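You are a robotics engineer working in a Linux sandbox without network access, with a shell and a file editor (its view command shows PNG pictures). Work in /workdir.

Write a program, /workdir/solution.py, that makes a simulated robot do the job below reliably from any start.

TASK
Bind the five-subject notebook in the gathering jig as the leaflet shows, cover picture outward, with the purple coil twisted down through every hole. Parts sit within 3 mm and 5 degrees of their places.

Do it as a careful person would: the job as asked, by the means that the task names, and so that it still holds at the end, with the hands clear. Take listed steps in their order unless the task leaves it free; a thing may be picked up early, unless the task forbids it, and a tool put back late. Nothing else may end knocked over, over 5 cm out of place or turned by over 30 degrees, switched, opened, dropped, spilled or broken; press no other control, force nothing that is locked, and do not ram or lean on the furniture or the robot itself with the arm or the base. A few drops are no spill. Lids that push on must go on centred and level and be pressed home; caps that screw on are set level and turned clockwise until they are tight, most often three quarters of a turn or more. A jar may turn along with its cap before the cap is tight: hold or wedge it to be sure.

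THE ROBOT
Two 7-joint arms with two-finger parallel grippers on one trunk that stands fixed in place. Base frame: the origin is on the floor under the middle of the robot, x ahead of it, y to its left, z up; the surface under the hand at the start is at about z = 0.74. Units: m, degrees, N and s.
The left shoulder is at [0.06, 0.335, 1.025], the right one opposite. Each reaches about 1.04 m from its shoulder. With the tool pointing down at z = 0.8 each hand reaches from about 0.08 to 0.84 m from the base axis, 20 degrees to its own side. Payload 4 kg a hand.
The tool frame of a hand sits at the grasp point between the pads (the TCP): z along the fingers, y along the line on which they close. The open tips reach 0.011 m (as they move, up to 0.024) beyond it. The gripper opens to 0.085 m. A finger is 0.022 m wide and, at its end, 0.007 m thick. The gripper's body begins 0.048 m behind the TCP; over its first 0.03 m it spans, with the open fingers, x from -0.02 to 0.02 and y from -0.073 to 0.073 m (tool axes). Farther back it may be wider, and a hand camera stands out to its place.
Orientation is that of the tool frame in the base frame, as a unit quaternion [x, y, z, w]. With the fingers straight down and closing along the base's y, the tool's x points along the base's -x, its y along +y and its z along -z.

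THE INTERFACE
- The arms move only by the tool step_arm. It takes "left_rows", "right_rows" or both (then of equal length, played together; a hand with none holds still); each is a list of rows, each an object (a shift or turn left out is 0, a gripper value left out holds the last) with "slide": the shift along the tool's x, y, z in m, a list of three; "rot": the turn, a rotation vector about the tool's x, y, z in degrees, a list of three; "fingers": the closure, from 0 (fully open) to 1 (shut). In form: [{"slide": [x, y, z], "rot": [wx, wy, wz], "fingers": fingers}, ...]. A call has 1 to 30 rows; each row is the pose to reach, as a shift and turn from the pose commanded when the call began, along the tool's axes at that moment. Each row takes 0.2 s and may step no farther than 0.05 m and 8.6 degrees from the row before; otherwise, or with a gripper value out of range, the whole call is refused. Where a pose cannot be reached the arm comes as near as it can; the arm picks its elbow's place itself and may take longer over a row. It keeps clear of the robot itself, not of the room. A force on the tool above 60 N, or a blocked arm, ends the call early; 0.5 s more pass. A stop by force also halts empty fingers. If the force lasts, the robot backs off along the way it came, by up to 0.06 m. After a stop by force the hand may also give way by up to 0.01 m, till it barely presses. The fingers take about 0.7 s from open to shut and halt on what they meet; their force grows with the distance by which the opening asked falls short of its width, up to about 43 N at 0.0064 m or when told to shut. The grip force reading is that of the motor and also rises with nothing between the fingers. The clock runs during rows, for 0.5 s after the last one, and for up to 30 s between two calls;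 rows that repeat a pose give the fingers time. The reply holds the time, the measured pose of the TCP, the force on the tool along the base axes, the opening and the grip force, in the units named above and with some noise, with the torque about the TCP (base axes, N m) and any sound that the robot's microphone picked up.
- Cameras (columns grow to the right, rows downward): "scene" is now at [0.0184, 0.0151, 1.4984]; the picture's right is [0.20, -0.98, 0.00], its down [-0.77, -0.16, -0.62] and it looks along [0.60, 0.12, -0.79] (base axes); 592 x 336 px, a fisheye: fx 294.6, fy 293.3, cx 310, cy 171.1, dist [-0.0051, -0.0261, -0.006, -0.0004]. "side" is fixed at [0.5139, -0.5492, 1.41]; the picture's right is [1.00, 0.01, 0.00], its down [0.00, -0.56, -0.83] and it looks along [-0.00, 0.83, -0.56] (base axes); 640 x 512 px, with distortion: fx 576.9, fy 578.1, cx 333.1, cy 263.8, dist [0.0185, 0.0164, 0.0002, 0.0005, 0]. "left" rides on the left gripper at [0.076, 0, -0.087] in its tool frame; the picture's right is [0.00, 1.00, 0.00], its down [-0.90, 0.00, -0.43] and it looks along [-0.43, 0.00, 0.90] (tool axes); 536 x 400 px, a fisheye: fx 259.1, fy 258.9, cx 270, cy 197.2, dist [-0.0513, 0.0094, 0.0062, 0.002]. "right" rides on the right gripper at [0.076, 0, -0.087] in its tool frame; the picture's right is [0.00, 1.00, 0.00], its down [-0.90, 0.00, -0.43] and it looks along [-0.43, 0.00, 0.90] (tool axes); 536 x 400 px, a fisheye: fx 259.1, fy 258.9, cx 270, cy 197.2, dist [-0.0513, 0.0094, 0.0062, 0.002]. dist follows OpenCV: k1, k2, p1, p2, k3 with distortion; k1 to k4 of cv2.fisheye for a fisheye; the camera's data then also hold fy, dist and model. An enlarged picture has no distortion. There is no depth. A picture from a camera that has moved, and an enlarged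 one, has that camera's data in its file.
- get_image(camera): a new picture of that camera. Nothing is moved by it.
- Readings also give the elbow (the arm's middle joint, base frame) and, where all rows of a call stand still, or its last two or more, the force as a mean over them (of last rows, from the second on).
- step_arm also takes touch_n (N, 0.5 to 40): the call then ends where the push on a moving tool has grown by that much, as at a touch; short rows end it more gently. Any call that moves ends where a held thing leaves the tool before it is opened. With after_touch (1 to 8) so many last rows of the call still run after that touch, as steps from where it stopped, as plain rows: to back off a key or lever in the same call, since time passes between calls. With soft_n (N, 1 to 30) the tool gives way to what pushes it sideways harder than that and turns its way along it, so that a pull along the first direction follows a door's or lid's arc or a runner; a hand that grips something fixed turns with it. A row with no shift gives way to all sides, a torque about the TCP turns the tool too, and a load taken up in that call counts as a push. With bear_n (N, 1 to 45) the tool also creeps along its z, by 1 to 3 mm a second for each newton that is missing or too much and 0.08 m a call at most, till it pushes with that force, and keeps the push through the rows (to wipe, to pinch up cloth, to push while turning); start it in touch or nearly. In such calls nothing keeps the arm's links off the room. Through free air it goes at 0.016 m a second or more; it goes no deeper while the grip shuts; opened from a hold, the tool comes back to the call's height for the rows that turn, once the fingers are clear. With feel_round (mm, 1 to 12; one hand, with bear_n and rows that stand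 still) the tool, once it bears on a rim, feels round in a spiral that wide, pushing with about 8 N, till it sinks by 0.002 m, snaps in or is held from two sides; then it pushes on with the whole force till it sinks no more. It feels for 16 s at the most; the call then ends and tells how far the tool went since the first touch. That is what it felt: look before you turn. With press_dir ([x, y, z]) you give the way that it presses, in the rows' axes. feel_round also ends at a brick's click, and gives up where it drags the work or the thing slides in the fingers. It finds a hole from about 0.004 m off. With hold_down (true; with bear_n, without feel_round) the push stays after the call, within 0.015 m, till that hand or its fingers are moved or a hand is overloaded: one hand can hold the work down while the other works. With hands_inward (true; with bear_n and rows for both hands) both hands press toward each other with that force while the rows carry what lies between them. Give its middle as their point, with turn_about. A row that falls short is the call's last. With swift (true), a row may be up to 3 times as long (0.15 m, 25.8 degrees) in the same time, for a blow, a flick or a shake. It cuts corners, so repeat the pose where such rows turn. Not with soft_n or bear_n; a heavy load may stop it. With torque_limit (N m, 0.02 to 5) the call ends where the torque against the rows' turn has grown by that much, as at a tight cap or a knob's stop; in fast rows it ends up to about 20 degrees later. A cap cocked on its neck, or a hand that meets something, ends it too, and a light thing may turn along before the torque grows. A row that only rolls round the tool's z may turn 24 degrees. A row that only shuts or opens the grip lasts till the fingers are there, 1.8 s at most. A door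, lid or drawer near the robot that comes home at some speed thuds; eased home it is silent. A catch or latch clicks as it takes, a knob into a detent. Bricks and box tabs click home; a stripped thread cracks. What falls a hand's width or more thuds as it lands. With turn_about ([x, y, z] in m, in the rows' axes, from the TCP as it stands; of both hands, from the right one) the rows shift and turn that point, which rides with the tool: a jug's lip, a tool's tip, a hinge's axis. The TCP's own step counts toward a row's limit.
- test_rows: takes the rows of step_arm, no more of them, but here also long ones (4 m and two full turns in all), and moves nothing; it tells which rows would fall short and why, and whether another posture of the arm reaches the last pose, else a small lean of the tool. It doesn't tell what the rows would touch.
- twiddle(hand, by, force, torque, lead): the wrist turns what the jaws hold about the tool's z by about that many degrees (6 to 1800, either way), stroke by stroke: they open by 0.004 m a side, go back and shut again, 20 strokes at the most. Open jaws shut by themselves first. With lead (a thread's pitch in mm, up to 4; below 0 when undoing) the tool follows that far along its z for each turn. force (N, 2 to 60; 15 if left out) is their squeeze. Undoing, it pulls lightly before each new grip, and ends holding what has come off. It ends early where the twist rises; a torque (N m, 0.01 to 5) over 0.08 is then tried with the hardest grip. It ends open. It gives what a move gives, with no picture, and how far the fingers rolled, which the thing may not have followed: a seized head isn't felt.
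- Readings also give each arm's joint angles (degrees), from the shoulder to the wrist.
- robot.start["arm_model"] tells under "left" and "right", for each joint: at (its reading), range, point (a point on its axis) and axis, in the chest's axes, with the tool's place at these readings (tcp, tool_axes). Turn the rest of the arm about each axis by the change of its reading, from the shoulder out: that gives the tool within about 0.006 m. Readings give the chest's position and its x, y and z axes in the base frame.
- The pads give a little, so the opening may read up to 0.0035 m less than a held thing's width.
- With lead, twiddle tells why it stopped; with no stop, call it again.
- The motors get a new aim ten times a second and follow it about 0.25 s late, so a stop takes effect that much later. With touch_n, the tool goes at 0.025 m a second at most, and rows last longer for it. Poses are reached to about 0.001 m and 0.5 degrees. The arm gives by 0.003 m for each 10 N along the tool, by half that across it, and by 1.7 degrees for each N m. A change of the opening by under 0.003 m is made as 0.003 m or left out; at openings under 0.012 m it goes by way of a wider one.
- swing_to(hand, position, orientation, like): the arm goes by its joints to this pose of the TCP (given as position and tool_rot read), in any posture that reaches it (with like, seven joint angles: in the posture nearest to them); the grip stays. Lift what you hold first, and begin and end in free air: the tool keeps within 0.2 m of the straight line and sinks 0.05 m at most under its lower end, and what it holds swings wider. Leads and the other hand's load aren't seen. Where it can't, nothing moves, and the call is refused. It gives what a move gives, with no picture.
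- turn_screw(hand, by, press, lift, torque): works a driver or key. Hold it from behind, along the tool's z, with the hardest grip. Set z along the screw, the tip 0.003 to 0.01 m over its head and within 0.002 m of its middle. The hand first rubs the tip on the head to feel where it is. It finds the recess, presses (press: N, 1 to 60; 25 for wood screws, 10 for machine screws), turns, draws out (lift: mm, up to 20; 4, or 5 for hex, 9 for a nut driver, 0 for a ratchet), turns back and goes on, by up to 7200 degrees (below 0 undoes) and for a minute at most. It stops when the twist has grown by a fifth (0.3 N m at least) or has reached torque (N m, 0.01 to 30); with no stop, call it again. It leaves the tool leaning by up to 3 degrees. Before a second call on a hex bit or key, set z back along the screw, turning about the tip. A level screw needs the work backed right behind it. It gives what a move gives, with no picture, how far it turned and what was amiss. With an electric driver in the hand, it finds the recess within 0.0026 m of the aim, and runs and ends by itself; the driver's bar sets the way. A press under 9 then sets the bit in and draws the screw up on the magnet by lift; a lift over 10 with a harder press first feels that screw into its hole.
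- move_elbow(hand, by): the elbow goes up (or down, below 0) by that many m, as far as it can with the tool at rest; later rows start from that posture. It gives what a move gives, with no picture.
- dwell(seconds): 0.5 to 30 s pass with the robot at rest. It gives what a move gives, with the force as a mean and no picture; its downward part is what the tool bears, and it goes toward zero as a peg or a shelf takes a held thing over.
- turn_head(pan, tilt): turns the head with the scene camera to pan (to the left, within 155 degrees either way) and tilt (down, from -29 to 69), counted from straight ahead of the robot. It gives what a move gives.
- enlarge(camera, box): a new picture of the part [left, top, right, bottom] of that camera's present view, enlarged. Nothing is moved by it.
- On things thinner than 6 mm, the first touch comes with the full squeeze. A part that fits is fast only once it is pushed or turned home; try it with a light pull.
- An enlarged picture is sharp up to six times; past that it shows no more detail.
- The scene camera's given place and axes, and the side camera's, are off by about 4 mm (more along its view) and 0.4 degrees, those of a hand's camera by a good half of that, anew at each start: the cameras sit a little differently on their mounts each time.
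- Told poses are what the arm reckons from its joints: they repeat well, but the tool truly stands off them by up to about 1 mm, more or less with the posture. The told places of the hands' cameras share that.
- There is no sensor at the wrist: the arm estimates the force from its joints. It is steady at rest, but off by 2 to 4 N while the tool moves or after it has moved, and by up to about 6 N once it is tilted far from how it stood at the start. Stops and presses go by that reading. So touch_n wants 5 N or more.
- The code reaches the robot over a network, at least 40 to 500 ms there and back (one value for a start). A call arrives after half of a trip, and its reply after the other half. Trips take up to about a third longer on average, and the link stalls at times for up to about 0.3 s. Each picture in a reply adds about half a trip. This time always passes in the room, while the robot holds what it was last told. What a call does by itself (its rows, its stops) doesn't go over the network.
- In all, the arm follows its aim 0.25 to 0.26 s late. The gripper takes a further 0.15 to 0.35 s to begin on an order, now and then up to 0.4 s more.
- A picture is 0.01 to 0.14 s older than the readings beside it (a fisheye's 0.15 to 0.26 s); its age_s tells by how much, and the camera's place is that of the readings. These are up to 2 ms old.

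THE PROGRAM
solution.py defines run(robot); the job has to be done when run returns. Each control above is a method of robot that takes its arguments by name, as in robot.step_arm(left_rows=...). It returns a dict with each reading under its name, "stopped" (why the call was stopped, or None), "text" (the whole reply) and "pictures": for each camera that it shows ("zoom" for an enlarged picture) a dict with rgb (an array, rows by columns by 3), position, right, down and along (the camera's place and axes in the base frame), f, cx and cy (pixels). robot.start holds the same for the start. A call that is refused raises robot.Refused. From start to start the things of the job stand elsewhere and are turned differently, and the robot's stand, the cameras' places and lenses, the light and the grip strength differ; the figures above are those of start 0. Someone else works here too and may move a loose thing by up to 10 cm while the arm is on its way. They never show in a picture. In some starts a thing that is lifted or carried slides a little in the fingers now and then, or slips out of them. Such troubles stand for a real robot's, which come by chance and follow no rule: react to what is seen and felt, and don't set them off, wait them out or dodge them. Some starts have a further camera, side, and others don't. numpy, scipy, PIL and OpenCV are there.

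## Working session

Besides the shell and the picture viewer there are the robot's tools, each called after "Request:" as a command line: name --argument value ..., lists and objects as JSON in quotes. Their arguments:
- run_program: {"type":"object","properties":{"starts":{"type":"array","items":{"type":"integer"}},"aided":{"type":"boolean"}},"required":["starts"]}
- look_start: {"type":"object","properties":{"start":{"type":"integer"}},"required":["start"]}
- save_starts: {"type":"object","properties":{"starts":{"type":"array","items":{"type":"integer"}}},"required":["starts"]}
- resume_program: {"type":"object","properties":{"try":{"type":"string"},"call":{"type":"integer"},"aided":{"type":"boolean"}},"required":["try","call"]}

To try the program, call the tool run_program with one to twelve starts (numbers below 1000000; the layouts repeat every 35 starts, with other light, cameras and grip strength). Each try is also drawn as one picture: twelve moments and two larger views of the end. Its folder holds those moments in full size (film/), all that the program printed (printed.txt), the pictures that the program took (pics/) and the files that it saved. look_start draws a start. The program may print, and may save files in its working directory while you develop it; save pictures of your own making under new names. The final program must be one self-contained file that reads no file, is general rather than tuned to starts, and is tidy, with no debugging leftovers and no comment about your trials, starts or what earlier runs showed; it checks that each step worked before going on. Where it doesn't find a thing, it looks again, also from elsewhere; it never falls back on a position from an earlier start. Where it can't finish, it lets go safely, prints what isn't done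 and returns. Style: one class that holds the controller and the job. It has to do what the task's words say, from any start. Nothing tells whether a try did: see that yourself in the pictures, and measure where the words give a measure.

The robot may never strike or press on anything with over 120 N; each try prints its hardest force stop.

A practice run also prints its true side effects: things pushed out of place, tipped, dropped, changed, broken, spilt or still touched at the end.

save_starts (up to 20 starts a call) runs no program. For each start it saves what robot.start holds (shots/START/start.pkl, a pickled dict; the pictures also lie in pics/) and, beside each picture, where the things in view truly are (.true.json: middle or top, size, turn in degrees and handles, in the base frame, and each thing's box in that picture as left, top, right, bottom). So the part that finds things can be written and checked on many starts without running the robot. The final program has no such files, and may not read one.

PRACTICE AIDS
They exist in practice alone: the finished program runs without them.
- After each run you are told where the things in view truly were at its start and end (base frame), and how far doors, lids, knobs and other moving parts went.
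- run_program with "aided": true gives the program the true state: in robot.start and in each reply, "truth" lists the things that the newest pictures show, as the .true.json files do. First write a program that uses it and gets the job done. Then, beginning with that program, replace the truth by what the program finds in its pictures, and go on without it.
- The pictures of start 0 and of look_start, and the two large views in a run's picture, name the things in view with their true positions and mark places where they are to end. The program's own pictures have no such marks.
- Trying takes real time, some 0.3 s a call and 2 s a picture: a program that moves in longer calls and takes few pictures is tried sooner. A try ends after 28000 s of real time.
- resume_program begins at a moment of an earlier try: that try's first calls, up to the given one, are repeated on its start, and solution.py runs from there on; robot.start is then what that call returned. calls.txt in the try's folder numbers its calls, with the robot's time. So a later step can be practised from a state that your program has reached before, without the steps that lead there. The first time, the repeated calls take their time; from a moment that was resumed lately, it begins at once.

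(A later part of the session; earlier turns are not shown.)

```bash
cd /workdir; cat src/10_head.py src/20_vision.py
```

```text
"""Gathers the five-subject notebook in its jig and twists the coil down through the holes.

Poses are 4 x 4 matrices in the base frame; lengths are in metres, angles in degrees. The frames
of the jig, the racks and the sheets have x toward their back, y to their left and z up.
"""
import itertools

import cv2
import numpy as np
from scipy.optimize import linear_sum_assignment
from scipy.spatial import ConvexHull
from scipy.spatial.distance import cdist
from scipy.spatial.transform import Rotation

HANDS = ("left", "right")
inv = np.linalg.inv


# ---------------------------------------------------------------- geometry

def shift(x=0.0, y=0.0, z=0.0):
    matrix = np.eye(4)
    matrix[:3, 3] = x, y, z
    return matrix


def twist(vector):
    """The pose given by a shift and a rotation vector (radians)."""
    matrix = shift(*vector[:3])
    matrix[:3, :3] = cv2.Rodrigues(np.array(vector[3:], float))[0]
    return matrix


def untwist(matrix):
    return np.r_[matrix[:3, 3], Rotation.from_matrix(matrix[:3, :3]).as_rotvec()]


def turn(x=0.0, y=0.0, z=0.0):
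    return twist(np.radians([0, 0, 0, x, y, z]))


def frame(origin, x_axis, z_axis):
    """The pose at origin with that z axis and its x axis as near as may be to x_axis."""
    z = np.array(z_axis, float) / np.linalg.norm(z_axis)
    y = np.cross(z, x_axis)
    y /= np.linalg.norm(y)
    matrix = shift(*origin)
    matrix[:3, :3] = np.stack([np.cross(y, z), y, z], 1)
    return matrix


def moved(matrix, points):
    return np.asarray(points) @ matrix[:3, :3].T + matrix[:3, 3]


def apart(a, b):
    """The distance and the angle between two poses."""
    gap = untwist(inv(a) @ b)
    return np.linalg.norm(gap[:3]), np.degrees(np.linalg.norm(gap[3:]))


def between(start, goals, step, angle):
    """Poses from start through all goals, at most that step and that angle apart."""
    poses = []
    for goal in goals:
        distance, turned = apart(start, goal)
        count = int(max(distance / step, turned / angle)) + 1
        gap = untwist(inv(start) @ goal)
        poses += [start @ twist(gap * (i + 1) / count) for i in range(count)]
        start = goal
    return poses


def prism(profile, y0, y1, place=np.eye(4)):
    """The corners of a convex (x, z) profile drawn out along y."""
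    return moved(place, [(x, y, z) for y in (y0, y1) for x, z in profile])


def box(x0, x1, y0, y1, z0, z1, place=np.eye(4)):
    return prism([(x0, z0), (x1, z0), (x1, z1), (x0, z1)], y0, y1, place)


def planes_of(corners):
    return np.unique(np.round(ConvexHull(corners).equations, 7), axis=0)


def circle(radius, count, place):
    angles = np.linspace(0, 2 * np.pi, count + 1)
    return moved(place, np.stack([np.cos(angles), np.sin(angles), 0 * angles], 1) * radius)


def shape(prisms, markings=(), spacing=0.003):
    """Points along the edges of some prisms and along marked lines, with their tangents, the
    normals of the two faces that meet at each, and the prisms as solids."""
    points, tangents, faces, solids = [], [], [], []

    def sample(a, b, normals):
        length = np.linalg.norm(b - a)
        count = max(1, int(length / spacing))
        points.extend(a + (b - a) * (i + 0.5) / count for i in range(count))
        tangents.extend([(b - a) / length] * count)
        faces.extend([normals] * count)

    for corners in prisms:
        planes = planes_of(corners)
        solids.append(planes)
        n = len(corners) // 2
        for i in range(n):
            j = (i + 1) % n
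            for a, b in corners[[(i, j), (n + i, n + j), (i, n + i)], :]:
                nearest = np.argsort(np.abs(planes @ np.r_[(a + b) / 2, 1]))
                sample(a, b, planes[nearest[:2], :3])
    for line in markings:
        for a, b in zip(line, line[1:]):
            sample(a, b, np.zeros((2, 3)))
    return {"points": np.array(points), "tangents": np.array(tangents), "faces": np.array(faces),
            "solids": solids, "wire": False}


def joined(*parts):
    """One shape made of several, each given with its pose."""
    return {"points": np.concatenate([moved(pose, part["points"]) for part, pose in parts]),
            "tangents": np.concatenate([part["tangents"] @ pose[:3, :3].T for part, pose in parts]),
            "faces": np.concatenate([part["faces"] @ pose[:3, :3].T for part, pose in parts]),
            "solids": [planes @ inv(pose) for part, pose in parts for planes in part["solids"]],
            "wire": False}


def blocked(points, eye, solids):
    """Which points have one of the solids between them and the eye."""
    hidden = np.zeros(len(points), bool)
    for planes in solids:
        depth = points @ planes[:, :3].T + planes[:, 3] + 0.0003
        slope = (eye - points) @ planes[:, :3].T
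        reach = -depth / np.where(slope == 0, 1e-12, slope)
        enters = np.where(slope < 0, reach, 0).max(1).clip(0)
        leaves = np.where(slope >= 0, reach, 1).min(1).clip(None, 1)
        hidden |= enters < leaves
    return hidden


# ---------------------------------------------------------------- the things of the job

TABLE = 0.74
LEAN = 10.0                        # the pocket of the jig and the slots of the racks lean back
WIDTH, HEIGHT = 0.105, 0.148       # of every sheet
HOLE_Y, TOP_HOLE, HOLES = 0.0447, 0.1410, 15
PITCH, COIL_RADIUS, TURNS = 0.00967, 0.01395, 17.5
COIL_LENGTH = PITCH * TURNS
THICKNESS = {"back board": 0.0018, "green": 0.0024, "blue": 0.0024, "pink": 0.0024,
             "yellow": 0.0024, "white": 0.0024, "cover": 0.0018}
ORDER = tuple(THICKNESS)           # as the leaflet shows them, from the back to the front
STACK = sum(THICKNESS.values())
COLOURS = {"back board": (-0.12, 0.12, 0.13), "green": (-0.17, 0.01, -0.51),     # as tones, less
           "blue": (0.16, -0.5, 0.14), "pink": (0.02, 0.2, 0.65),                # their mean
           "yellow": (0.06, 0.77, -0.45), "white": (0.36, -0.05, 0.2),
           "cover": (-0.32, -0.55, -0.16)}

TILTED = turn(y=LEAN)
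POCKET = TILTED @ shift(-0.005, -0.0031, 0.030)      # middle of the back wall's foot, for a sheet
POCKET_DEPTH, FRONT_WALL, PAD = 0.0173, 0.0593, -0.013
SPINE = shift(-STACK / 2, HOLE_Y + 0.0126, 0)        # the axis of the bound coil, in the pocket
COVER_PLACE = inv(SPINE) @ shift(THICKNESS["cover"] - STACK)         # as seen from that axis
FINISH = -16 * 360                 # the phase of the coil's tip once it is through every hole
COIL_GRIP = 0.027
SLOTS = {"left": (-0.021, 0.041, 0.103), "right": (-0.083, -0.021, 0.041, 0.103)}
PEG = shift(-0.097, 0, 0.0128)                       # the coil's foot, in the left rack


def slot_place(slot):
    """Where a sheet stands in a rack."""
    return shift(slot, 0, 0.089) @ TILTED @ shift(0.001, 0, -HEIGHT / 2)


def jig_shape():
    fence = [(-0.06, 0.03), (-0.0556, 0.03), (-0.0556, 0.0995), (-0.0584, 0.1044), (-0.06, 0.1044)]
    front = [(-0.0284, 0.03), (-0.0223, 0.03), (-0.0223, 0.0809), (-0.0263, 0.0893),
             (-0.0284, 0.0893)]
    prisms = [box(-0.0547, 0.0547, -0.087, 0.087, 0, 0.006),
              box(-0.005, 0.0007, -0.06, 0.0277, 0.03, 0.1339, TILTED),
              prism(front, -0.06, 0.0277, TILTED),
              box(-0.0284, 0.0007, -0.06, 0.0338, 0.0242, 0.03, TILTED),
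              prism(fence, 0.005, 0.0224, TILTED @ turn(z=90)),
              box(-0.0317, 0.0057, 0.0342, 0.0738, 0.014, 0.017, TILTED)]
    label = np.array([(-0.0508, -0.0473), (-0.0347, -0.0473), (-0.0347, 0.0426),
                      (-0.0508, 0.0426), (-0.0508, -0.0473)])
    screws = [circle(0.0046, 8, shift(x, y, 0.0065))
              for x in (-0.045, 0.045) for y in (-0.0777, 0.0777)]
    return shape(prisms, [np.c_[label, [0.0063] * 5]] + screws)


def sheet_shape(thickness):
    """A sheet, or a stack of them, whose origin is the middle of its lower back edge."""
    holes = [circle(0.0025, 6, shift(-thickness, HOLE_Y, TOP_HOLE - i * PITCH) @ turn(y=90))
             for i in range(HOLES)]
    return shape([box(-thickness, 0, -WIDTH / 2, WIDTH / 2, 0, HEIGHT)], holes)


def lip(slot):
    """The solid that hides the foot of a sheet in a rack."""
    return planes_of(box(-0.012, 0.004, -0.06, 0.06, -0.004, 0.014, slot_place(slot)))


def rack_shape(slots):
    """A rack with sheets in these slots."""
    rack = joined((shape([box(-0.125, 0.125, -0.06, 0.06, 0, 0.012)]), np.eye(4)),
                  *[(sheet_shape(0.002), slot_place(slot)) for slot in slots])
    rack["solids"] += [lip(slot) for slot in slots]
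    return rack


def helix(turns):
    """Points and tangents of the coil's wire; its lower tip lies on the x axis."""
    angle = 2 * np.pi * np.asarray(turns, float)
    cos, sin = COIL_RADIUS * np.cos(angle), COIL_RADIUS * np.sin(angle)
    tangents = np.stack([-sin, cos, 0 * angle + PITCH / (2 * np.pi)], 1)
    return (np.stack([cos, sin, PITCH * angle / (2 * np.pi)], 1),
            tangents / np.linalg.norm(tangents, axis=1, keepdims=True))


def coil_shape():
    points, tangents = helix(np.arange(0.05, TURNS, 0.05))
    return {"points": points, "tangents": tangents, "solids": [], "wire": True}


def track(phase):
    """The coil's pose on the spine once its tip has gone round to that angle; clockwise is down,
    and at -90 the tip is in the middle of the top hole."""
    return shift(z=TOP_HOLE + (phase + 90) / 360 * PITCH) @ turn(z=phase)


JIG, COIL = jig_shape(), coil_shape()
SHEETS = {name: sheet_shape(thickness) for name, thickness in THICKNESS.items()}


# ---------------------------------------------------------------- pictures

WIRE_TONE = np.array([-0.5, 0, 1])           # the coil's wire is dark and purple


def pixels(shot, points):
    """Where points given in the camera's axes fall in its picture."""
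    x, y, z = np.moveaxis(points, -1, 0)
    if shot.get("model") == "fisheye":
        radius = np.hypot(x, y) + 1e-9
        angle = np.arctan2(radius, z)
        scale = angle * np.polyval(np.r_[shot["dist"][::-1], 1], angle * angle) / radius
    else:
        scale = 1 / np.maximum(z, 1e-3)
    return np.stack([shot["f"] * x * scale + shot["cx"],
                     shot.get("fy", shot["f"]) * y * scale + shot["cy"]], -1)


def sampled(image, where):
    where = where.astype(np.float32)
    return cv2.remap(image, where[..., 0], where[..., 1], cv2.INTER_LINEAR,
                     borderMode=cv2.BORDER_REPLICATE)


def tones(rgb):
    """Brightness, red over blue, and red and blue over green, as logarithms."""
    red, green, blue = np.moveaxis(np.log(cv2.GaussianBlur(np.float32(rgb), (0, 0), 0.8) + 20), 2, 0)
    return np.dstack([(red + green + blue) / 3, red - blue, red + blue - 2 * green])


def profiles(shot, centres, normals, offsets):
    """The tones across lines in a picture, averaged a little along them."""
    across = centres[:, None] + offsets[:, None] * normals[:, None]
    along = (normals[:, ::-1] * [1, -1])[:, None]
    return sum(sampled(shot["tones"], across + k * along) for k in (-2, -1, 0, 1, 2)) / 5


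def find_marks(shot, centres, normals, reach, wire):
    """How far along each normal the clearest edge lies, and how clear it is (0 to 1). With wire,
    a width in pixels, it looks for a purple line instead."""
    side = max(3, round(2 * wire)) if wire else 1
    count = int(2 * reach) + side + 2
    offsets = np.arange(-count, count + 1) / 2
    tone = profiles(shot, centres, normals, offsets)
    if wire:
        purple = cv2.GaussianBlur(np.float32(tone @ WIRE_TONE), (0, 1), wire / 2)
        strength = purple[:, side:-side] - (purple[:, :-2 * side] + purple[:, 2 * side:]) / 2
    else:
        strength = np.linalg.norm((tone[:, 2:] - tone[:, :-2]) * [1.5, 1.5, 1.0], axis=2)
    offsets = offsets[side + 1:-side - 1]
    before, middle, after = strength[:, :-2], strength[:, 1:-1], strength[:, 2:]
    score = middle * np.exp(-(offsets / reach) ** 2) * ((middle > before) & (middle >= after))
    best = np.arange(len(centres)), score.argmax(1)
    bend = np.minimum(before[best] - 2 * middle[best] + after[best], -1e-9)
    found = offsets[best[1]] + np.clip((before[best] - after[best]) / (4 * bend), -0.5, 0.5)
    return found, np.clip((middle[best] - 0.04) / 0.16, 0, 1) * (score[best] > 0)


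def body(form, pose, give=(0, 0, 0, 0, 0, 0)):
    """A shape at a pose, which a fit may change by about give (mm and degrees, in its axes)."""
    return dict(form, pose=pose, give=np.r_[np.array(give[:3]) / 1000, np.radians(give[3:])])


def shaded(points, eye, balls):
    """Which points have one of the balls between them and the eye."""
    lengths = np.linalg.norm(points - eye, axis=1, keepdims=True)
    centres = balls[:, :3] - eye
    abreast = (points - eye) / lengths @ centres.T
    nearest = abreast.clip(0, lengths)
    return ((centres ** 2).sum(1) + nearest * (nearest - 2 * abreast) < balls[:, 3] ** 2).any(1)


def in_view(shot, eye, thing, others, outline=False):
    """The points of a body that a camera at eye sees: their numbers, their pixels, the normals
    of their lines in the picture and the pixels to a metre there."""
    local = inv(eye) @ thing["pose"]
    points = moved(local, thing["points"])
    centres = pixels(shot, points)
    along = pixels(shot, moved(local, thing["points"] + 1e-4 * thing["tangents"])) - centres
    length = np.linalg.norm(along, axis=1) + 1e-12
    scale = shot["f"] / np.maximum(points[:, 2], 1e-3)
    size = np.array(shot["rgb"].shape[1::-1])
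    seen = (length > 3e-5 * scale) & (centres > 5).all(1) & (centres < size - 6).all(1)
    if outline and not thing["wire"]:
        sight = thing["points"] - inv(local)[:3, 3]
        seen &= np.einsum("nfi,ni->nf", thing["faces"], sight).prod(1) < 0
    seen &= ~shaded(moved(thing["pose"], thing["points"]), eye[:3, 3], shot["arms"])
    for other in list(others) + shot["screens"]:
        into = inv(other["pose"])
        seen[seen] = ~blocked(moved(into @ thing["pose"], thing["points"][seen]),
                              moved(into, eye[:3, 3]), other["solids"])
    normals = along[:, ::-1] * [-1, 1] / length[:, None]
    return np.flatnonzero(seen), centres[seen], normals[seen], scale[seen]


def fit(shots, things, reaches, screens=(), mounts=None):
    """Moves the bodies, and the cameras by their give, till the bodies' edges lie on those in
    the pictures. reaches (mm) tells how far edges are looked for, round by round; screens only
    hide things. With mounts, a give for each camera, their shared errors are fitted and returned.
    Each body gets its new pose and, as support, the share of its points that met an edge."""
    mounts = mounts or {}
    gives = [item["give"] for item in things + shots] + list(mounts.values())
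    prior = 1 / np.maximum(np.concatenate(gives), 1e-8) ** 2
    change = np.zeros((len(gives), 6))
    starts = [thing["pose"] for thing in things]
    slots = [[len(things) + i] + [len(things) + len(shots) + k
                                  for k, name in enumerate(mounts) if name == shot["camera"]]
             for i, shot in enumerate(shots)]

    def eye(i):
        return shots[i]["eye"] @ twist(change[slots[i]].sum(0))

    for reach in reaches:
        marks, met = [], np.zeros((len(things), 2))
        for (i, shot), (j, thing) in itertools.product(enumerate(shots), enumerate(things)):
            seen, centres, normals, scale = in_view(shot, eye(i), thing, things + list(screens),
                                                    outline=reach > 1.2)
            if len(seen) < 4:
                continue
            per_mm = np.median(scale) / 1000
            found, clear = find_marks(shot, centres, normals, max(1.5, reach * per_mm),
                                      1.4 * per_mm * thing["wire"])
            marks.append((i, j, thing["points"][seen], normals, centres + normals * found[:, None],
                          scale, clear / (1 + 1 / per_mm) ** 2))
            met[j] += np.sum((clear > 0.05) & (np.abs(found) < 0.6 + 0.3 * per_mm)), len(seen)
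        for _ in range(3):
            normal, slope = np.diag(prior), prior * change.ravel()
            for i, j, points, normals, targets, scale, weight in marks:
                local = inv(eye(i)) @ things[j]["pose"]
                at = moved(local, points)
                error = ((pixels(shots[i], at) - targets) * normals).sum(1) / scale
                push = np.c_[normals, -(normals * at[:, :2]).sum(1) / at[:, 2]]
                own = push @ local[:3, :3]
                rates = np.zeros((len(points),) + change.shape)
                rates[:, j] = np.c_[own, np.cross(points, own)]
                rates[:, slots[i]] = -np.c_[push, np.cross(at, push)][:, None]
                rates = rates.reshape(len(points), -1)
                weight = weight / (1 + (error / (0.0003 * reach)) ** 2) / (0.0006 * reach) ** 2
                normal += rates.T @ (rates * weight[:, None])
                slope += rates.T @ (error * weight)
            change -= np.linalg.solve(normal, slope).reshape(change.shape)
            for thing, start, step in zip(things, starts, change):
                thing["pose"] = start @ twist(step)
    for thing, (hits, count) in zip(things, met):
        thing["support"] = hits / max(count, 30)
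    for i, shot in enumerate(shots):
        shot["eye"] = eye(i)
    return dict(zip(mounts, map(twist, change[len(things) + len(shots):])))


def best_fit(shots, things, screens=()):
    """Fits each of several guesses by itself and gives them, the best supported first."""
    for thing in things:
        fit([dict(shot) for shot in shots], [thing], (4, 3, 2, 1.2, 0.8), screens)
    return sorted(things, key=lambda thing: -thing["support"])


def search(shot, form, middle, span, yaws, avoid=None):
    """Tries a shape all over the table within span of the middle, at these yaws, and gives the
    pose at which its outline runs best along the picture's edges. It stays 0.1 m from avoid."""
    across, down = (cv2.Sobel(shot["tones"], cv2.CV_32F, *way, scale=1 / 8) for way in ((1, 0), (0, 1)))
    grain = np.dstack([(across ** 2 - down ** 2).sum(2), 2 * (across * down).sum(2)])
    grain /= (across ** 2 + down ** 2).sum(2, keepdims=True) + 0.03 ** 2
    grain = cv2.GaussianBlur(grain, (0, 0), 1.0)
    steps = np.arange(-span, span + 0.001, 0.004)
    spots = np.array([(middle[0] + x, middle[1] + y, TABLE) for x in steps for y in steps])
    if avoid is not None:
        spots = spots[np.linalg.norm(spots - avoid, axis=1) > 0.1]
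    into, best = inv(shot["eye"]), (-1, None)
    for yaw in yaws:
        thing = body(form, shift(middle[0], middle[1], TABLE) @ turn(z=yaw))
        seen, _, normals, _ = in_view(shot, shot["eye"], thing, [thing], outline=True)
        seen, (x, y) = seen[::3], normals[::3].T
        if len(seen) > 10:
            points = moved(into, spots)[:, None] + form["points"][seen] @ (into @ turn(z=yaw))[:3, :3].T
            scores = (sampled(grain, pixels(shot, points)) * np.c_[x * x - y * y, 2 * x * y]).sum(2).mean(1)
            if scores.max() > best[0]:
                best = scores.max(), shift(*spots[scores.argmax()]) @ turn(z=yaw)
    return best


def colour_of(shot, pose):
    """The tones of the upper part of a sheet's face, or None where an arm hides it."""
    face = moved(pose, [(0, y, z) for y in np.linspace(-0.04, 0.03, 8)
                        for z in np.linspace(0.108, 0.138, 6)])
    face = face[~shaded(face, shot["eye"][:3, 3], shot["arms"])]
    if len(face) < 8:
        return None
    return np.median(sampled(shot["tones"], pixels(shot, moved(inv(shot["eye"]), face[None]))), (0, 1))


def tip_lag(shot, pose, screens, step=0.01):
    """By how many degrees the tip of the coil is behind where that pose has it. The wire is told
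    by how it looks two turns on; where it is hidden or runs by a later turn, nothing is told."""
    turns = np.arange(-1, 3, step)
    points, tangents = helix(turns)
    wire = dict(COIL, pose=pose, points=points, tangents=tangents)
    seen, centres, normals, scale = in_view(shot, shot["eye"], wire, screens)
    if not len(seen):
        return 0
    width = max(1.5, 0.0014 * np.median(scale))
    purple = profiles(shot, centres, normals, np.array([-width, 0, width])) @ WIRE_TONE
    on, beside = np.full((2, len(turns)), np.nan)
    on[seen], beside[seen] = purple[:, 1], purple[:, ::2].mean(1)
    crowded = (cdist(centres, centres) < 1.5 * width) & (turns[seen] > turns[seen, None] + 0.1)
    beside[seen[crowded.any(1)]] = np.nan
    (turns, _), (on, later), (beside, _) = (np.split(row, 2) for row in (turns, on, beside))
    usual = (later - beside).clip(0, 0.4)
    score = np.cumsum(np.nan_to_num(usual / 2 - (on - beside).clip(0, usual))) - 2 * np.abs(turns)
    return 360 * min(turns[score > score.max() - 0.3], key=abs)
```

```bash
cd /workdir; cat src/30_robot.py src/40_survey.py
```

```text
# ---------------------------------------------------------------- the robot

TIP = 0.024                        # how far the shut fingers reach beyond the TCP
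OPENING, WRIST, ARM_REACH = 0.085, 0.3095, 0.735
HAND_CAMERA = frame((0.076, 0, -0.087), (0, 1, 0), (-0.431, 0, 0.902))
MOUNT_GIVE = np.r_[[0.003] * 3, np.radians([0.3] * 3)]
PARKED = np.radians([0, -22, 0, 129, 0, 73, -90])
SHOT_GIVE = np.r_[[0.0003] * 3, np.radians([0.06] * 3)]


def hand_balls(opening):
    """Centres (tool axes) and radii of balls that cover a hand; the first four are the pads'."""
    w = 1000 * opening
    pairs = [(0, w / 2 + 5, 12, 12), (0, w / 2 + 6, -6, 12), (0, w / 2 + 18, -24 - 0.1 * w, 19),
             (0, 46 + 0.22 * w, -48 - 0.12 * w, 13), (0, 52 + 0.12 * w, -64 - 0.25 * w, 14),
             (0, 18, -66, 24), (0, 20, -88, 25), (58, 22, -151, 29)]
    singles = [(-42, 0, -102, 27), (80, 0, -99, 21), (52, 0, -116, 14), (0, 0, -118, 43),
               (0, 0, -160, 44), (0, 0, -205, 45), (0, 0, -255, 46)]
    return np.array([(x, side * y, z, r) for x, y, z, r in pairs for side in (1, -1)] + singles) / 1000


def hand_screen(pose, opening):
    """The fingers and the palm, as a body that hides things from the hand's own camera."""
    half = opening / 2
    parts = [box(-0.037, 0.037, -0.04, 0.04, -0.1, -0.052)]
    for side in (1, -1):
        parts += [box(-0.012, 0.012, side * half, side * (half + 0.008), -0.014, TIP),
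                  box(-0.014, 0.014, side * half, side * (half + 0.019), -0.02, 0.008),
                  box(-0.02, 0.02, side * half * 0.6, side * (half + 0.04), -0.07, -0.014)]
    return {"pose": pose, "solids": [planes_of(part) for part in parts]}


def block(place, x0, x1, y0, y1, z0, z1):
    """A box to keep clear of: the way into its axes, and its half sizes."""
    low, high = np.array([x0, y0, z0]), np.array([x1, y1, z1])
    return inv(place @ shift(*(low + high) / 2)), (high - low) / 2


def room_left(balls, blocks, others=()):
    """The least distance of some balls from blocks and from other balls."""
    least = np.inf
    if len(blocks):
        into, half = map(np.array, zip(*blocks))
        local = np.einsum("bij,nj->nbi", into[:, :3, :3], balls[:, :3]) + into[:, :3, 3]
        outside = np.linalg.norm((np.abs(local) - half).clip(0), axis=2)
        least = (outside - balls[:, 3:]).min()
    if len(others):
        spans = np.linalg.norm(balls[:, None, :3] - others[:, :3], axis=2)
        least = min(least, (spans - balls[:, 3:] - others[:, 3]).min())
    return least


def coil_grasp(height, azimuth, tilt, camera_side=1):
    """The tool pose with the middle of the pads on an upright axis at that height, the hand
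    standing off toward that azimuth and tilted that far; the camera is above or below it."""
    return (shift(z=height) @ turn(z=azimuth) @ turn(y=180 + tilt) @ turn(z=90 - 90 * camera_side)
            @ shift(z=-0.005))


class Setback(Exception):
    """A step that did not work."""


class Binder:
    """The controller of the two arms and their cameras, and the job that it does with them."""

    def __init__(self, robot):
        self.robot = robot
        self.reading = robot.start
        self.arms = {hand: self.arm_model(hand) for hand in HANDS}
        self.aim = {hand: self.tool(hand) for hand in HANDS}
        self.lens = dict(robot.start["pictures"])
        self.mount = {camera: np.eye(4) for camera in HANDS + ("scene",)}
        self.jig = None            # as the arm that is named sees it
        self.jigs = {}
        self.racks = {}
        self.waiting = {}          # the rack and the slot of each sheet that is still to take
        self.colours = {}
        self.drawn = dict.fromkeys(HANDS, 0)
        self.gathered = []
        self.coil = None           # its pose while it stands on the peg
        self.spine = None          # the bound coil's axis for the left arm
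        self.seen = None           # the same for the right arm and its camera
        self.phase = 0             # how far the coil's tip has gone round
        self.lean = np.eye(4)      # how the coil stands off its track
        self.azimuth = 0           # the side from which the left hand holds it
        self.stroke = (0, 0)       # the azimuths between which that hand may turn it
        self.drifts = {}           # how far each part of a stroke is wont to pull the coil off
        self.steadying = False     # whether the right hand holds it while the left one goes back

    # ------------------------------------------------------------ kinematics

    def arm_model(self, hand):
        model = self.reading["arm_model"][hand]
        chest = shift(*self.reading["chest position"])
        axes = np.array(model["axis"])
        return {"zero": np.radians(model["at"]), "range": np.radians(model["range"]),
                "points": moved(chest, model["point"]),
                "axes": axes / np.linalg.norm(axes, axis=1, keepdims=True),
                "tool": chest @ frame(model["tcp"], model["tool_axes"][0], model["tool_axes"][2])}

    def tool(self, hand):
        pose = shift(*self.reading[hand + "_position"])
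        pose[:3, :3] = Rotation.from_quat(self.reading[hand + "_tool_rot"]).as_matrix()
        return pose

    def joints(self, hand):
        return np.radians(self.reading[hand + "_joint angles"])

    def opening(self, hand):
        return self.reading[hand + "_gripper_width"]

    def chain(self, hand, joints):
        """The tool's pose and the joints' points and axes in a posture."""
        arm = self.arms[hand]
        spin, offset, points, axes = np.eye(3), np.zeros(3), [], []
        for point, axis, angle in zip(arm["points"], arm["axes"], joints - arm["zero"]):
            points.append(spin @ point + offset)
            axes.append(spin @ axis)
            spin = spin @ cv2.Rodrigues(axis * angle)[0]
            offset = points[-1] - spin @ point
        pose = shift(*offset)
        pose[:3, :3] = spin
        return pose @ arm["tool"], np.array(points), np.array(axes)

    def solve(self, hand, joints, goal, rounds=2):
        """The posture in which the arm gets to a near pose: it moves its joints the least."""
        for _ in range(rounds):
            pose, points, axes = self.chain(hand, joints)
            error = np.r_[goal[:3, 3] - pose[:3, 3], untwist(goal @ inv(pose))[3:]]
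            rates = np.c_[np.cross(axes, pose[:3, 3] - points), axes]
            joints = joints + rates @ np.linalg.solve(rates.T @ rates + 1e-4 * np.eye(6), error)
        return joints

    def postures(self, hand, goal):
        """Postures with the elbow up that reach a pose, the elbow swung in or out."""
        arm = self.arms[hand]
        wrist = moved(goal, (0, 0, -WRIST)) - arm["points"][1]
        heading = np.arctan2(wrist[1], wrist[0]) * np.sign(arm["axes"][0, 2])
        found = []
        for swivel in (0, 25, -25, 50, -50):
            joints = np.radians([0, 35, swivel, 65, 0, 70, 0]) + heading * np.eye(7)[0]
            across = (inv(self.chain(hand, joints)[0]) @ goal)[:3, 0]
            joints[6] = np.arctan2(across[1], across[0]) * (arm["axes"][6] @ arm["tool"][:3, 2])
            for pose in between(self.chain(hand, joints)[0], [goal], 0.06, 15):
                joints = self.solve(hand, joints, pose)
            joints = (self.solve(hand, joints, goal, 4) + np.pi) % (2 * np.pi) - np.pi
            if apart(self.chain(hand, joints)[0], goal)[0] < 0.001:
                found.append(joints)
        return found

    def balls(self, hand, joints, opening):
        """Balls that cover an arm in a posture: those of its hand, then wrist, elbow and links."""
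        pose, points, _ = self.chain(hand, joints)
        balls = hand_balls(opening)
        balls[:, :3] = moved(pose, balls[:, :3])
        return np.r_[balls, np.c_[np.linspace(points[5], points[3], 6), [0.055] + [0.05] * 4 + [0.062]],
                     np.c_[np.linspace(points[3], points[1], 7)[1:5], [0.055] * 4]]

    def play(self, hand, joints, goals):
        """The postures through which rows would take an arm, as far as it can follow them."""
        low, high = self.arms[hand]["range"].T
        postures = []
        for pose in between(self.chain(hand, joints)[0], goals, 0.03, 10):
            joints = self.solve(hand, joints, pose)
            if (joints < low + 0.04).any() or (joints > high - 0.04).any() or joints[3] < 0.25:
                return None
            postures.append(joints)
        return postures

    # ------------------------------------------------------------ keeping clear

    def obstacles(self):
        jig, pocket = self.jig, self.jig @ POCKET
        found = {"table": [block(np.eye(4), -1, 2, -2, 2, 0, TABLE)],
                 "trunk": [block(np.eye(4), -0.2, 0.14, -0.16, 0.16, 0, 1.6)],
                 "wall": [block(jig, -2, 2, 0.345, 1, -1, 2)],
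                 "leaflet": [block(jig @ shift(0.18) @ turn(y=22), 0, 0.3, -0.45, 0.35, 0, 0.3)],
                 "jig": [block(jig, -0.055, 0.055, -0.087, 0.087, 0, 0.025),
                         block(pocket, -0.024, 0, -0.057, 0.031, 0, FRONT_WALL),
                         block(pocket, 0, 0.006, -0.057, 0.031, 0, 0.104)],
                 "stack": [block(pocket, -STACK, 0, -WIDTH / 2, WIDTH / 2, 0, HEIGHT)],
                 "racks": [block(rack, -0.125, 0.125, -0.06, 0.06, 0, 0.06)
                           for rack in self.racks.values()]}
        for name, (side, slot) in self.waiting.items():
            found[name] = [block(self.racks[side] @ slot_place(slot),
                                 -0.003, 0, -WIDTH / 2, WIDTH / 2, 0, HEIGHT)]
        if self.coil is not None:
            found["coil"] = [block(self.coil, -0.016, 0.016, -0.016, 0.016, 0, COIL_LENGTH + 0.002)]
        return found

    def room(self, hand, postures, opening, skip=(), alone=False):
        """How near an arm comes in these postures to things and to the other arm, which counts as
        parked if it is to work alone. Things named in skip are what the fingers work on; only the
        rest of the arm must keep off them."""
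        other = HANDS[hand == "left"]
        others = self.balls(other, PARKED if alone else self.joints(other), self.opening(other))
        far, near = [], []
        for name, blocks in self.obstacles().items():
            (near if name in skip else far).extend(blocks)
        least = np.inf
        for joints in postures:
            balls = self.balls(hand, joints, opening)
            least = min(least, room_left(balls, far, others), room_left(balls[6:], near))
        return least

    def plan(self, hand, goals, opening, skip=(), margin=0.005, reach=ARM_REACH - 0.006):
        """A posture from which an arm can go through these poses with room to spare, or None."""
        wrists = [moved(goal, (0, 0, -WRIST)) - self.arms[hand]["points"][1] for goal in goals]
        if np.linalg.norm(wrists, axis=1).max() > reach:
            return None
        for joints in self.postures(hand, goals[0]):
            postures = abs(joints[4]) < 1.4 and self.play(hand, joints, goals)
            if postures and self.room(hand, postures, opening, skip, alone=True) > margin:
                return joints
        return None

    # ------------------------------------------------------------ moving

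    def follow(self, hand, poses, opening=None, **options):
        """Plays poses as rows and tells whether they all ran."""
        while poses:
            start, rows = self.aim[hand], []
            for pose in poses[:30]:
                gap = untwist(inv(start) @ pose)
                if rows and np.linalg.norm(gap[3:]) > 2.9:
                    break
                rows.append({"slide": gap[:3].tolist(), "rot": np.degrees(gap[3:]).tolist()})
                if opening is not None:
                    rows[-1]["fingers"] = float(np.clip(1 - opening / OPENING, 0, 1))
            self.reading = self.robot.step_arm(**{hand + "_rows": rows}, **options)
            self.aim[hand], poses = poses[len(rows) - 1], poses[len(rows):]
            distance, angle = apart(self.aim[hand], self.tool(hand))
            if self.reading["stopped"] or distance > 0.008 or angle > 4:
                self.aim[hand] = self.tool(hand)
                return False
        return True

    def move(self, hand, *goals, step=0.03, opening=None, **options):
        """Goes straight from goal to goal and comes to rest."""
        poses = between(self.aim[hand], goals, step, min(7, 250 * step))
        return self.follow(hand, poses + poses[-1:], opening, **options)

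    def grip(self, hand, opening):
        self.follow(hand, [self.aim[hand]], opening)

    def swing(self, hand, joints, splits=2):
        """Goes to a posture by the joints, in parts if need be, and tells whether it got there."""
        goal = self.chain(hand, joints)[0]
        try:
            self.reading = self.robot.swing_to(
                hand=hand, position=goal[:3, 3].tolist(), like=np.degrees(joints).tolist(),
                orientation=Rotation.from_matrix(goal[:3, :3]).as_quat().tolist())
        except self.robot.Refused:
            print('REFUSED swing',hand,np.degrees(self.joints(hand)).round(),np.degrees(joints).round()) #dev
            return splits > 0 and all(self.swing(hand, stop, splits - 1)
                                      for stop in ((self.joints(hand) + joints) / 2, joints))
        self.aim[hand] = self.tool(hand) if self.reading["stopped"] else goal
        return not self.reading["stopped"]

    def travel(self, hand, joints):
        """Swings an arm to a posture, by a detour where things stand between."""
        start, opening = self.joints(hand), self.opening(hand)
        up, aside = np.radians(-15) * np.eye(7)[1], np.radians(20) * np.eye(7)[0]
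        middle = (start + joints) / 2
        folded = np.r_[PARKED[:6], middle[6]]
        routes = [[], [middle + up], [start + up, joints + up], [middle + up + aside],
                  [middle + up - aside], [folded], [start + up, folded, joints + up]]
        ends = self.room(hand, [start, joints], opening)
        most = min(0.7 * ends, ends - 0.003)
        for wanted, route in itertools.product((0.025, 0.01), routes):
            stops = [start] + route + [joints]
            way = np.concatenate([np.linspace(a, b, 20) for a, b in zip(stops, stops[1:])])
            if self.room(hand, way, opening) >= min(wanted, most):
                if not all(self.swing(hand, stop) for stop in stops[1:]):
                    raise Setback("the %s arm was stopped on its way" % hand)
                return
        raise Setback("the %s arm has no free way" % hand)

    def park(self, hand):
        if np.abs(self.joints(hand) - PARKED).max() > 0.2:
            self.travel(hand, PARKED)

    # ------------------------------------------------------------ looking

    def shot(self, camera, picture):
        eye = frame(picture["position"], picture["right"], picture["along"]) @ self.mount[camera]
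        arms = [self.balls(hand, self.joints(hand), self.opening(hand))
                for hand in HANDS if hand != camera]
        screens = [hand_screen(self.tool(hand), self.opening(hand))
                   for hand in HANDS if hand == camera]
        return dict(picture, camera=camera, eye=eye, tones=tones(picture["rgb"]), give=SHOT_GIVE,
                    arms=np.concatenate(arms), screens=screens)

    def look(self, camera):
        self.lens[camera] = self.robot.get_image(camera=camera)["pictures"][camera]
        return self.shot(camera, self.lens[camera])

    def zoom(self, camera, points):
        """An enlarged picture that just holds these points."""
        lens = self.lens[camera]
        if camera in HANDS:
            eye = self.tool(camera) @ HAND_CAMERA
        else:
            eye = frame(lens["position"], lens["right"], lens["along"])
        where = pixels(lens, moved(inv(eye @ self.mount[camera]), points))
        size = np.array(lens["rgb"].shape[1::-1])
        half = np.clip(np.ptp(where, axis=0).max() / 2 + 5, size[0] / 13, size[1] / 2)
        middle = np.clip((where.min(0) + where.max(0)) / 2, half, size - half)
        reply = self.robot.enlarge(camera=camera,
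                                   box=[int(v) for v in np.r_[middle - half, middle + half]])
        return self.shot(camera, reply["pictures"]["zoom"])

    def look_from(self, hand, views, margin=0.02):
        """Takes an open hand to the first of these poses that it can reach, and gives its number."""
        for number, view in enumerate(views):
            joints = self.plan(hand, [view], OPENING, margin=margin)
            if joints is not None:
                self.travel(hand, joints)
                self.grip(hand, OPENING)
                return number
        raise Setback("the %s camera has no place to look from" % hand)

    @staticmethod
    def viewpoint(target, distance, heading, dip, roll=0):
        """The tool pose whose camera looks at target from that far, toward that heading and that
        many degrees off straight down; with no roll the fingers lie beyond the target."""
        eye = shift(*target) @ turn(z=heading) @ turn(y=180 - dip) @ turn(z=90 + roll)
        return eye @ shift(z=-distance) @ inv(HAND_CAMERA)

    # ------------------------------------------------------------ finding things

    def survey(self):
        """Finds the jig, the racks and the sheets, and tunes the cameras on the jig."""
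        for hand in HANDS:
            upright = (self.joints(hand) + PARKED) / 2
            upright[1] = np.radians(-5)                  # keeps the elbow in, off the wall
            if not (self.swing(hand, upright) and self.swing(hand, PARKED)):
                raise Setback("the %s arm was stopped on its way" % hand)
        for pan, tilt in ((17, 50), (5, 45), (30, 55)):
            self.reading = self.robot.turn_head(pan=pan, tilt=tilt)
            self.look("scene")
            shot = self.zoom("scene", box(0.4, 0.8, -0.15, 0.52, TABLE, 0.9))
            score, pose = search(shot, JIG, (0.6, 0.19), 0.18, (-4, 0, 4))
            if score > 0.45:
                break
        else:
            raise Setback("the jig was not found")
        jig = body(JIG, pose, (6, 6, 0, 0, 0, 2))
        fit([shot], [jig], (5, 3, 2, 1.2))
        self.jig = jig["pose"]
        for side, y in zip(HANDS, (0.2, -0.21)):
            self.search_rack(side, SLOTS[side], moved(self.jig, (0, y, 0)))
        self.name_sheets()
        for hand in HANDS:
            self.tune(hand)
        self.jig = self.jigs["left"]
        shot = dict(self.zoom("scene", moved(self.jig, JIG["points"])), give=SHOT_GIVE / 10)
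        rough = body(JIG, jig["pose"], (4, 4, 0, 0, 0, 1))
        fit([shot], [rough], (3, 2, 1.2))
        told = shot["eye"]
        shot.update(eye=shift(*(self.jig - rough["pose"])[:3, 3]) @ told, give=np.full(6, 0.004))
        fit([shot], [body(JIG, self.jig)], (2, 1.2, 0.8, 0.6))
        self.mount["scene"] = inv(told) @ shot["eye"]
        print('scene',mm(self.mount['scene'])) #dev

    def tune(self, hand):
        """Looks at the jig from four sides to learn where it is and how the hand's camera sits."""
        middle = moved(self.jig, (0, 0, 0.06))
        views = [self.viewpoint(middle, 0.33, heading, 30, roll)
                 for heading in (0, 45, -45, 90, -90) for roll in (0, 60, -60, 120, -120, 180)]
        used, shots = [], []
        for _ in range(4):
            views.sort(key=lambda view: sum(1 / (1 + apart(view, old)[1])
                                            + 1 / (1 + 400 * apart(view, old)[0]) for old in used))
            number = self.look_from(hand, views, 0.035)
            used.append(views[number])
            del views[:number + 1]
            shots.append(self.zoom(hand, moved(self.jig, JIG["points"])))
        self.park(hand)
        jig = body(JIG, self.jig, (8, 8, 1, 0.1, 0.1, 2))
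        screens = [self.rack_body(side) for side in HANDS]
        fit(shots, [jig], (12, 8, 5, 3), screens)
        jig = body(JIG, jig["pose"], (4, 4, 1, 0.1, 0.1, 1))
        mounts = fit(shots, [jig], (3, 2, 2, 1.2, 1.2, 0.8, 0.6), screens, {hand: MOUNT_GIVE})
        print('tune',hand,len(shots),mm(jig['pose']),mm(mounts[hand]),round(jig['support'],2)); self.log.append(dict(tune=shots,jig=jig['pose'])) #dev
        if jig["support"] < 0.35:
            raise Setback("the %s camera did not see the jig well" % hand)
        self.mount[hand], self.jigs[hand] = mounts[hand], jig["pose"]

    def rack_body(self, side, give=(0, 0, 0, 0, 0, 0), without=None):
        slots = [slot for name, (rack, slot) in self.waiting.items()
                 if rack == side and name != without]
        return body(rack_shape(slots), self.racks[side], give)

    def place_rack(self, side, pose):
        """Notes where a rack stands; the coil goes with the left one."""
        if side == "left" and self.coil is not None:
            self.coil = pose @ inv(self.racks[side]) @ self.coil
        self.racks[side] = pose

    def search_rack(self, side, slots, middle):
        """Looks for a rack with sheets in these slots all round a place."""
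        form = rack_shape(slots)
        for span in (0.13, 0.2):
            shot = self.zoom("scene", middle + box(-0.25, 0.25, -0.25, 0.25, 0, 0.1))
            score, pose = search(shot, form, middle, span, range(-54, 55, 3), self.jig[:3, 3])
            print('search',side,round(score,2),mm(pose)) #dev
            if score > 0.45:
                rack = body(form, pose, (6, 6, 0, 0, 0, 3))
                fit([shot], [rack], (5, 3, 2, 1.2), [body(JIG, self.jig)])
                return self.place_rack(side, rack["pose"])
            for hand in HANDS:
                self.park(hand)
        raise Setback("the %s rack was not found" % side)

    def name_sheets(self):
        """Tells the sheets apart by their colours."""
        shot = self.zoom("scene", np.concatenate([moved(rack, box(-0.1, 0.1, -0.05, 0.05, 0, 0.17))
                                                  for rack in self.racks.values()]))
        places = [(side, slot) for side in HANDS for slot in SLOTS[side]]
        colours = [colour_of(shot, self.racks[side] @ slot_place(slot)) for side, slot in places]
        if any(colour is None for colour in colours):
            raise Setback("an arm hides a sheet")
        gaps = np.array([COLOURS[name] for name in ORDER])[:, None] - (colours - np.mean(colours, 0))
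        for row, column in zip(*linear_sum_assignment(np.linalg.norm(gaps, axis=2))):
            if np.linalg.norm(gaps[row, column]) > 0.35:
                raise Setback("the %s sheet was not found" % ORDER[row])
            self.waiting[ORDER[row]], self.colours[ORDER[row]] = places[column], colours[column]
        self.coil = self.racks["left"] @ PEG

    def looks_like(self, name, shot, pose, rivals):
        """Whether the scene camera sees that sheet's colour there rather than a rival's, as far
        as it can tell."""
        colour = colour_of(shot, pose)
        if colour is None:
            return True
        gaps = {other: np.linalg.norm((colour - self.colours[other]) * (0.3, 1, 1)) for other in rivals}
        return gaps[name] < min(0.45, min(gaps.values()) + 0.1)

    def views(self, points, hand):
        """The scene camera's view of some points and, if a hand is named, that of its camera,
        which then has the say on where things are."""
        shot = self.zoom("scene", points)
        if hand is None:
            return [shot]
        return [dict(shot, give=SHOT_GIVE * (10, 10, 10, 2, 2, 2)), self.look(hand)]

    def find_sheet(self, name, hand=None):
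        """The pose of a sheet in its rack, from the scene camera and that of a hand near it."""
        side, slot = self.waiting[name]
        for _ in range(3):
            shots = self.views(moved(self.racks[side], box(-0.13, 0.13, -0.07, 0.07, 0, 0.17)), hand)
            known = self.rack_body(side, (6, 6, 0, 0, 0, 3))
            guesses = [dict(known, pose=known["pose"] @ shift(x / 1000, y / 1000))
                       for x, y in ((0, 0), (6, 0), (-6, 0), (0, 6), (0, -6))]
            rack = best_fit(shots, guesses, [body(JIG, self.jig)])[0]
            fit(shots, [rack], (4, 3, 2, 1.2), [body(JIG, self.jig)])
            sheet = body(SHEETS[name], rack["pose"] @ slot_place(slot), (0.5, 3, 0.3, 0.2, 1, 1))
            rest = dict(self.rack_body(side, without=name), pose=rack["pose"])
            rest["solids"].append(lip(slot))
            fit(shots, [sheet], (3, 2, 1.2, 0.8), [rest, body(JIG, self.jig)])
            print(' find',name,hand,'rack',mm(inv(self.racks[side])@rack['pose'])[[0,1,5]],'%.2f'%rack['support'],'sheet',mm(inv(rack["pose"] @ slot_place(slot))@sheet['pose']),'%.2f'%sheet['support'],self.looks_like(name, shots[0], sheet["pose"], self.waiting)); self.note(shots,[rest,sheet]) #dev
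            if (sheet["support"] > max(0.35, 0.8 - rack["support"])
                    and self.looks_like(name, shots[0], sheet["pose"], self.waiting)):
                self.place_rack(side, rack["pose"])
                return sheet["pose"]
            slots = [other for rack, other in self.waiting.values() if rack == side]
            self.search_rack(side, slots, self.racks[side][:3, 3])
        raise Setback("the %s sheet is not in its rack" % name)
```

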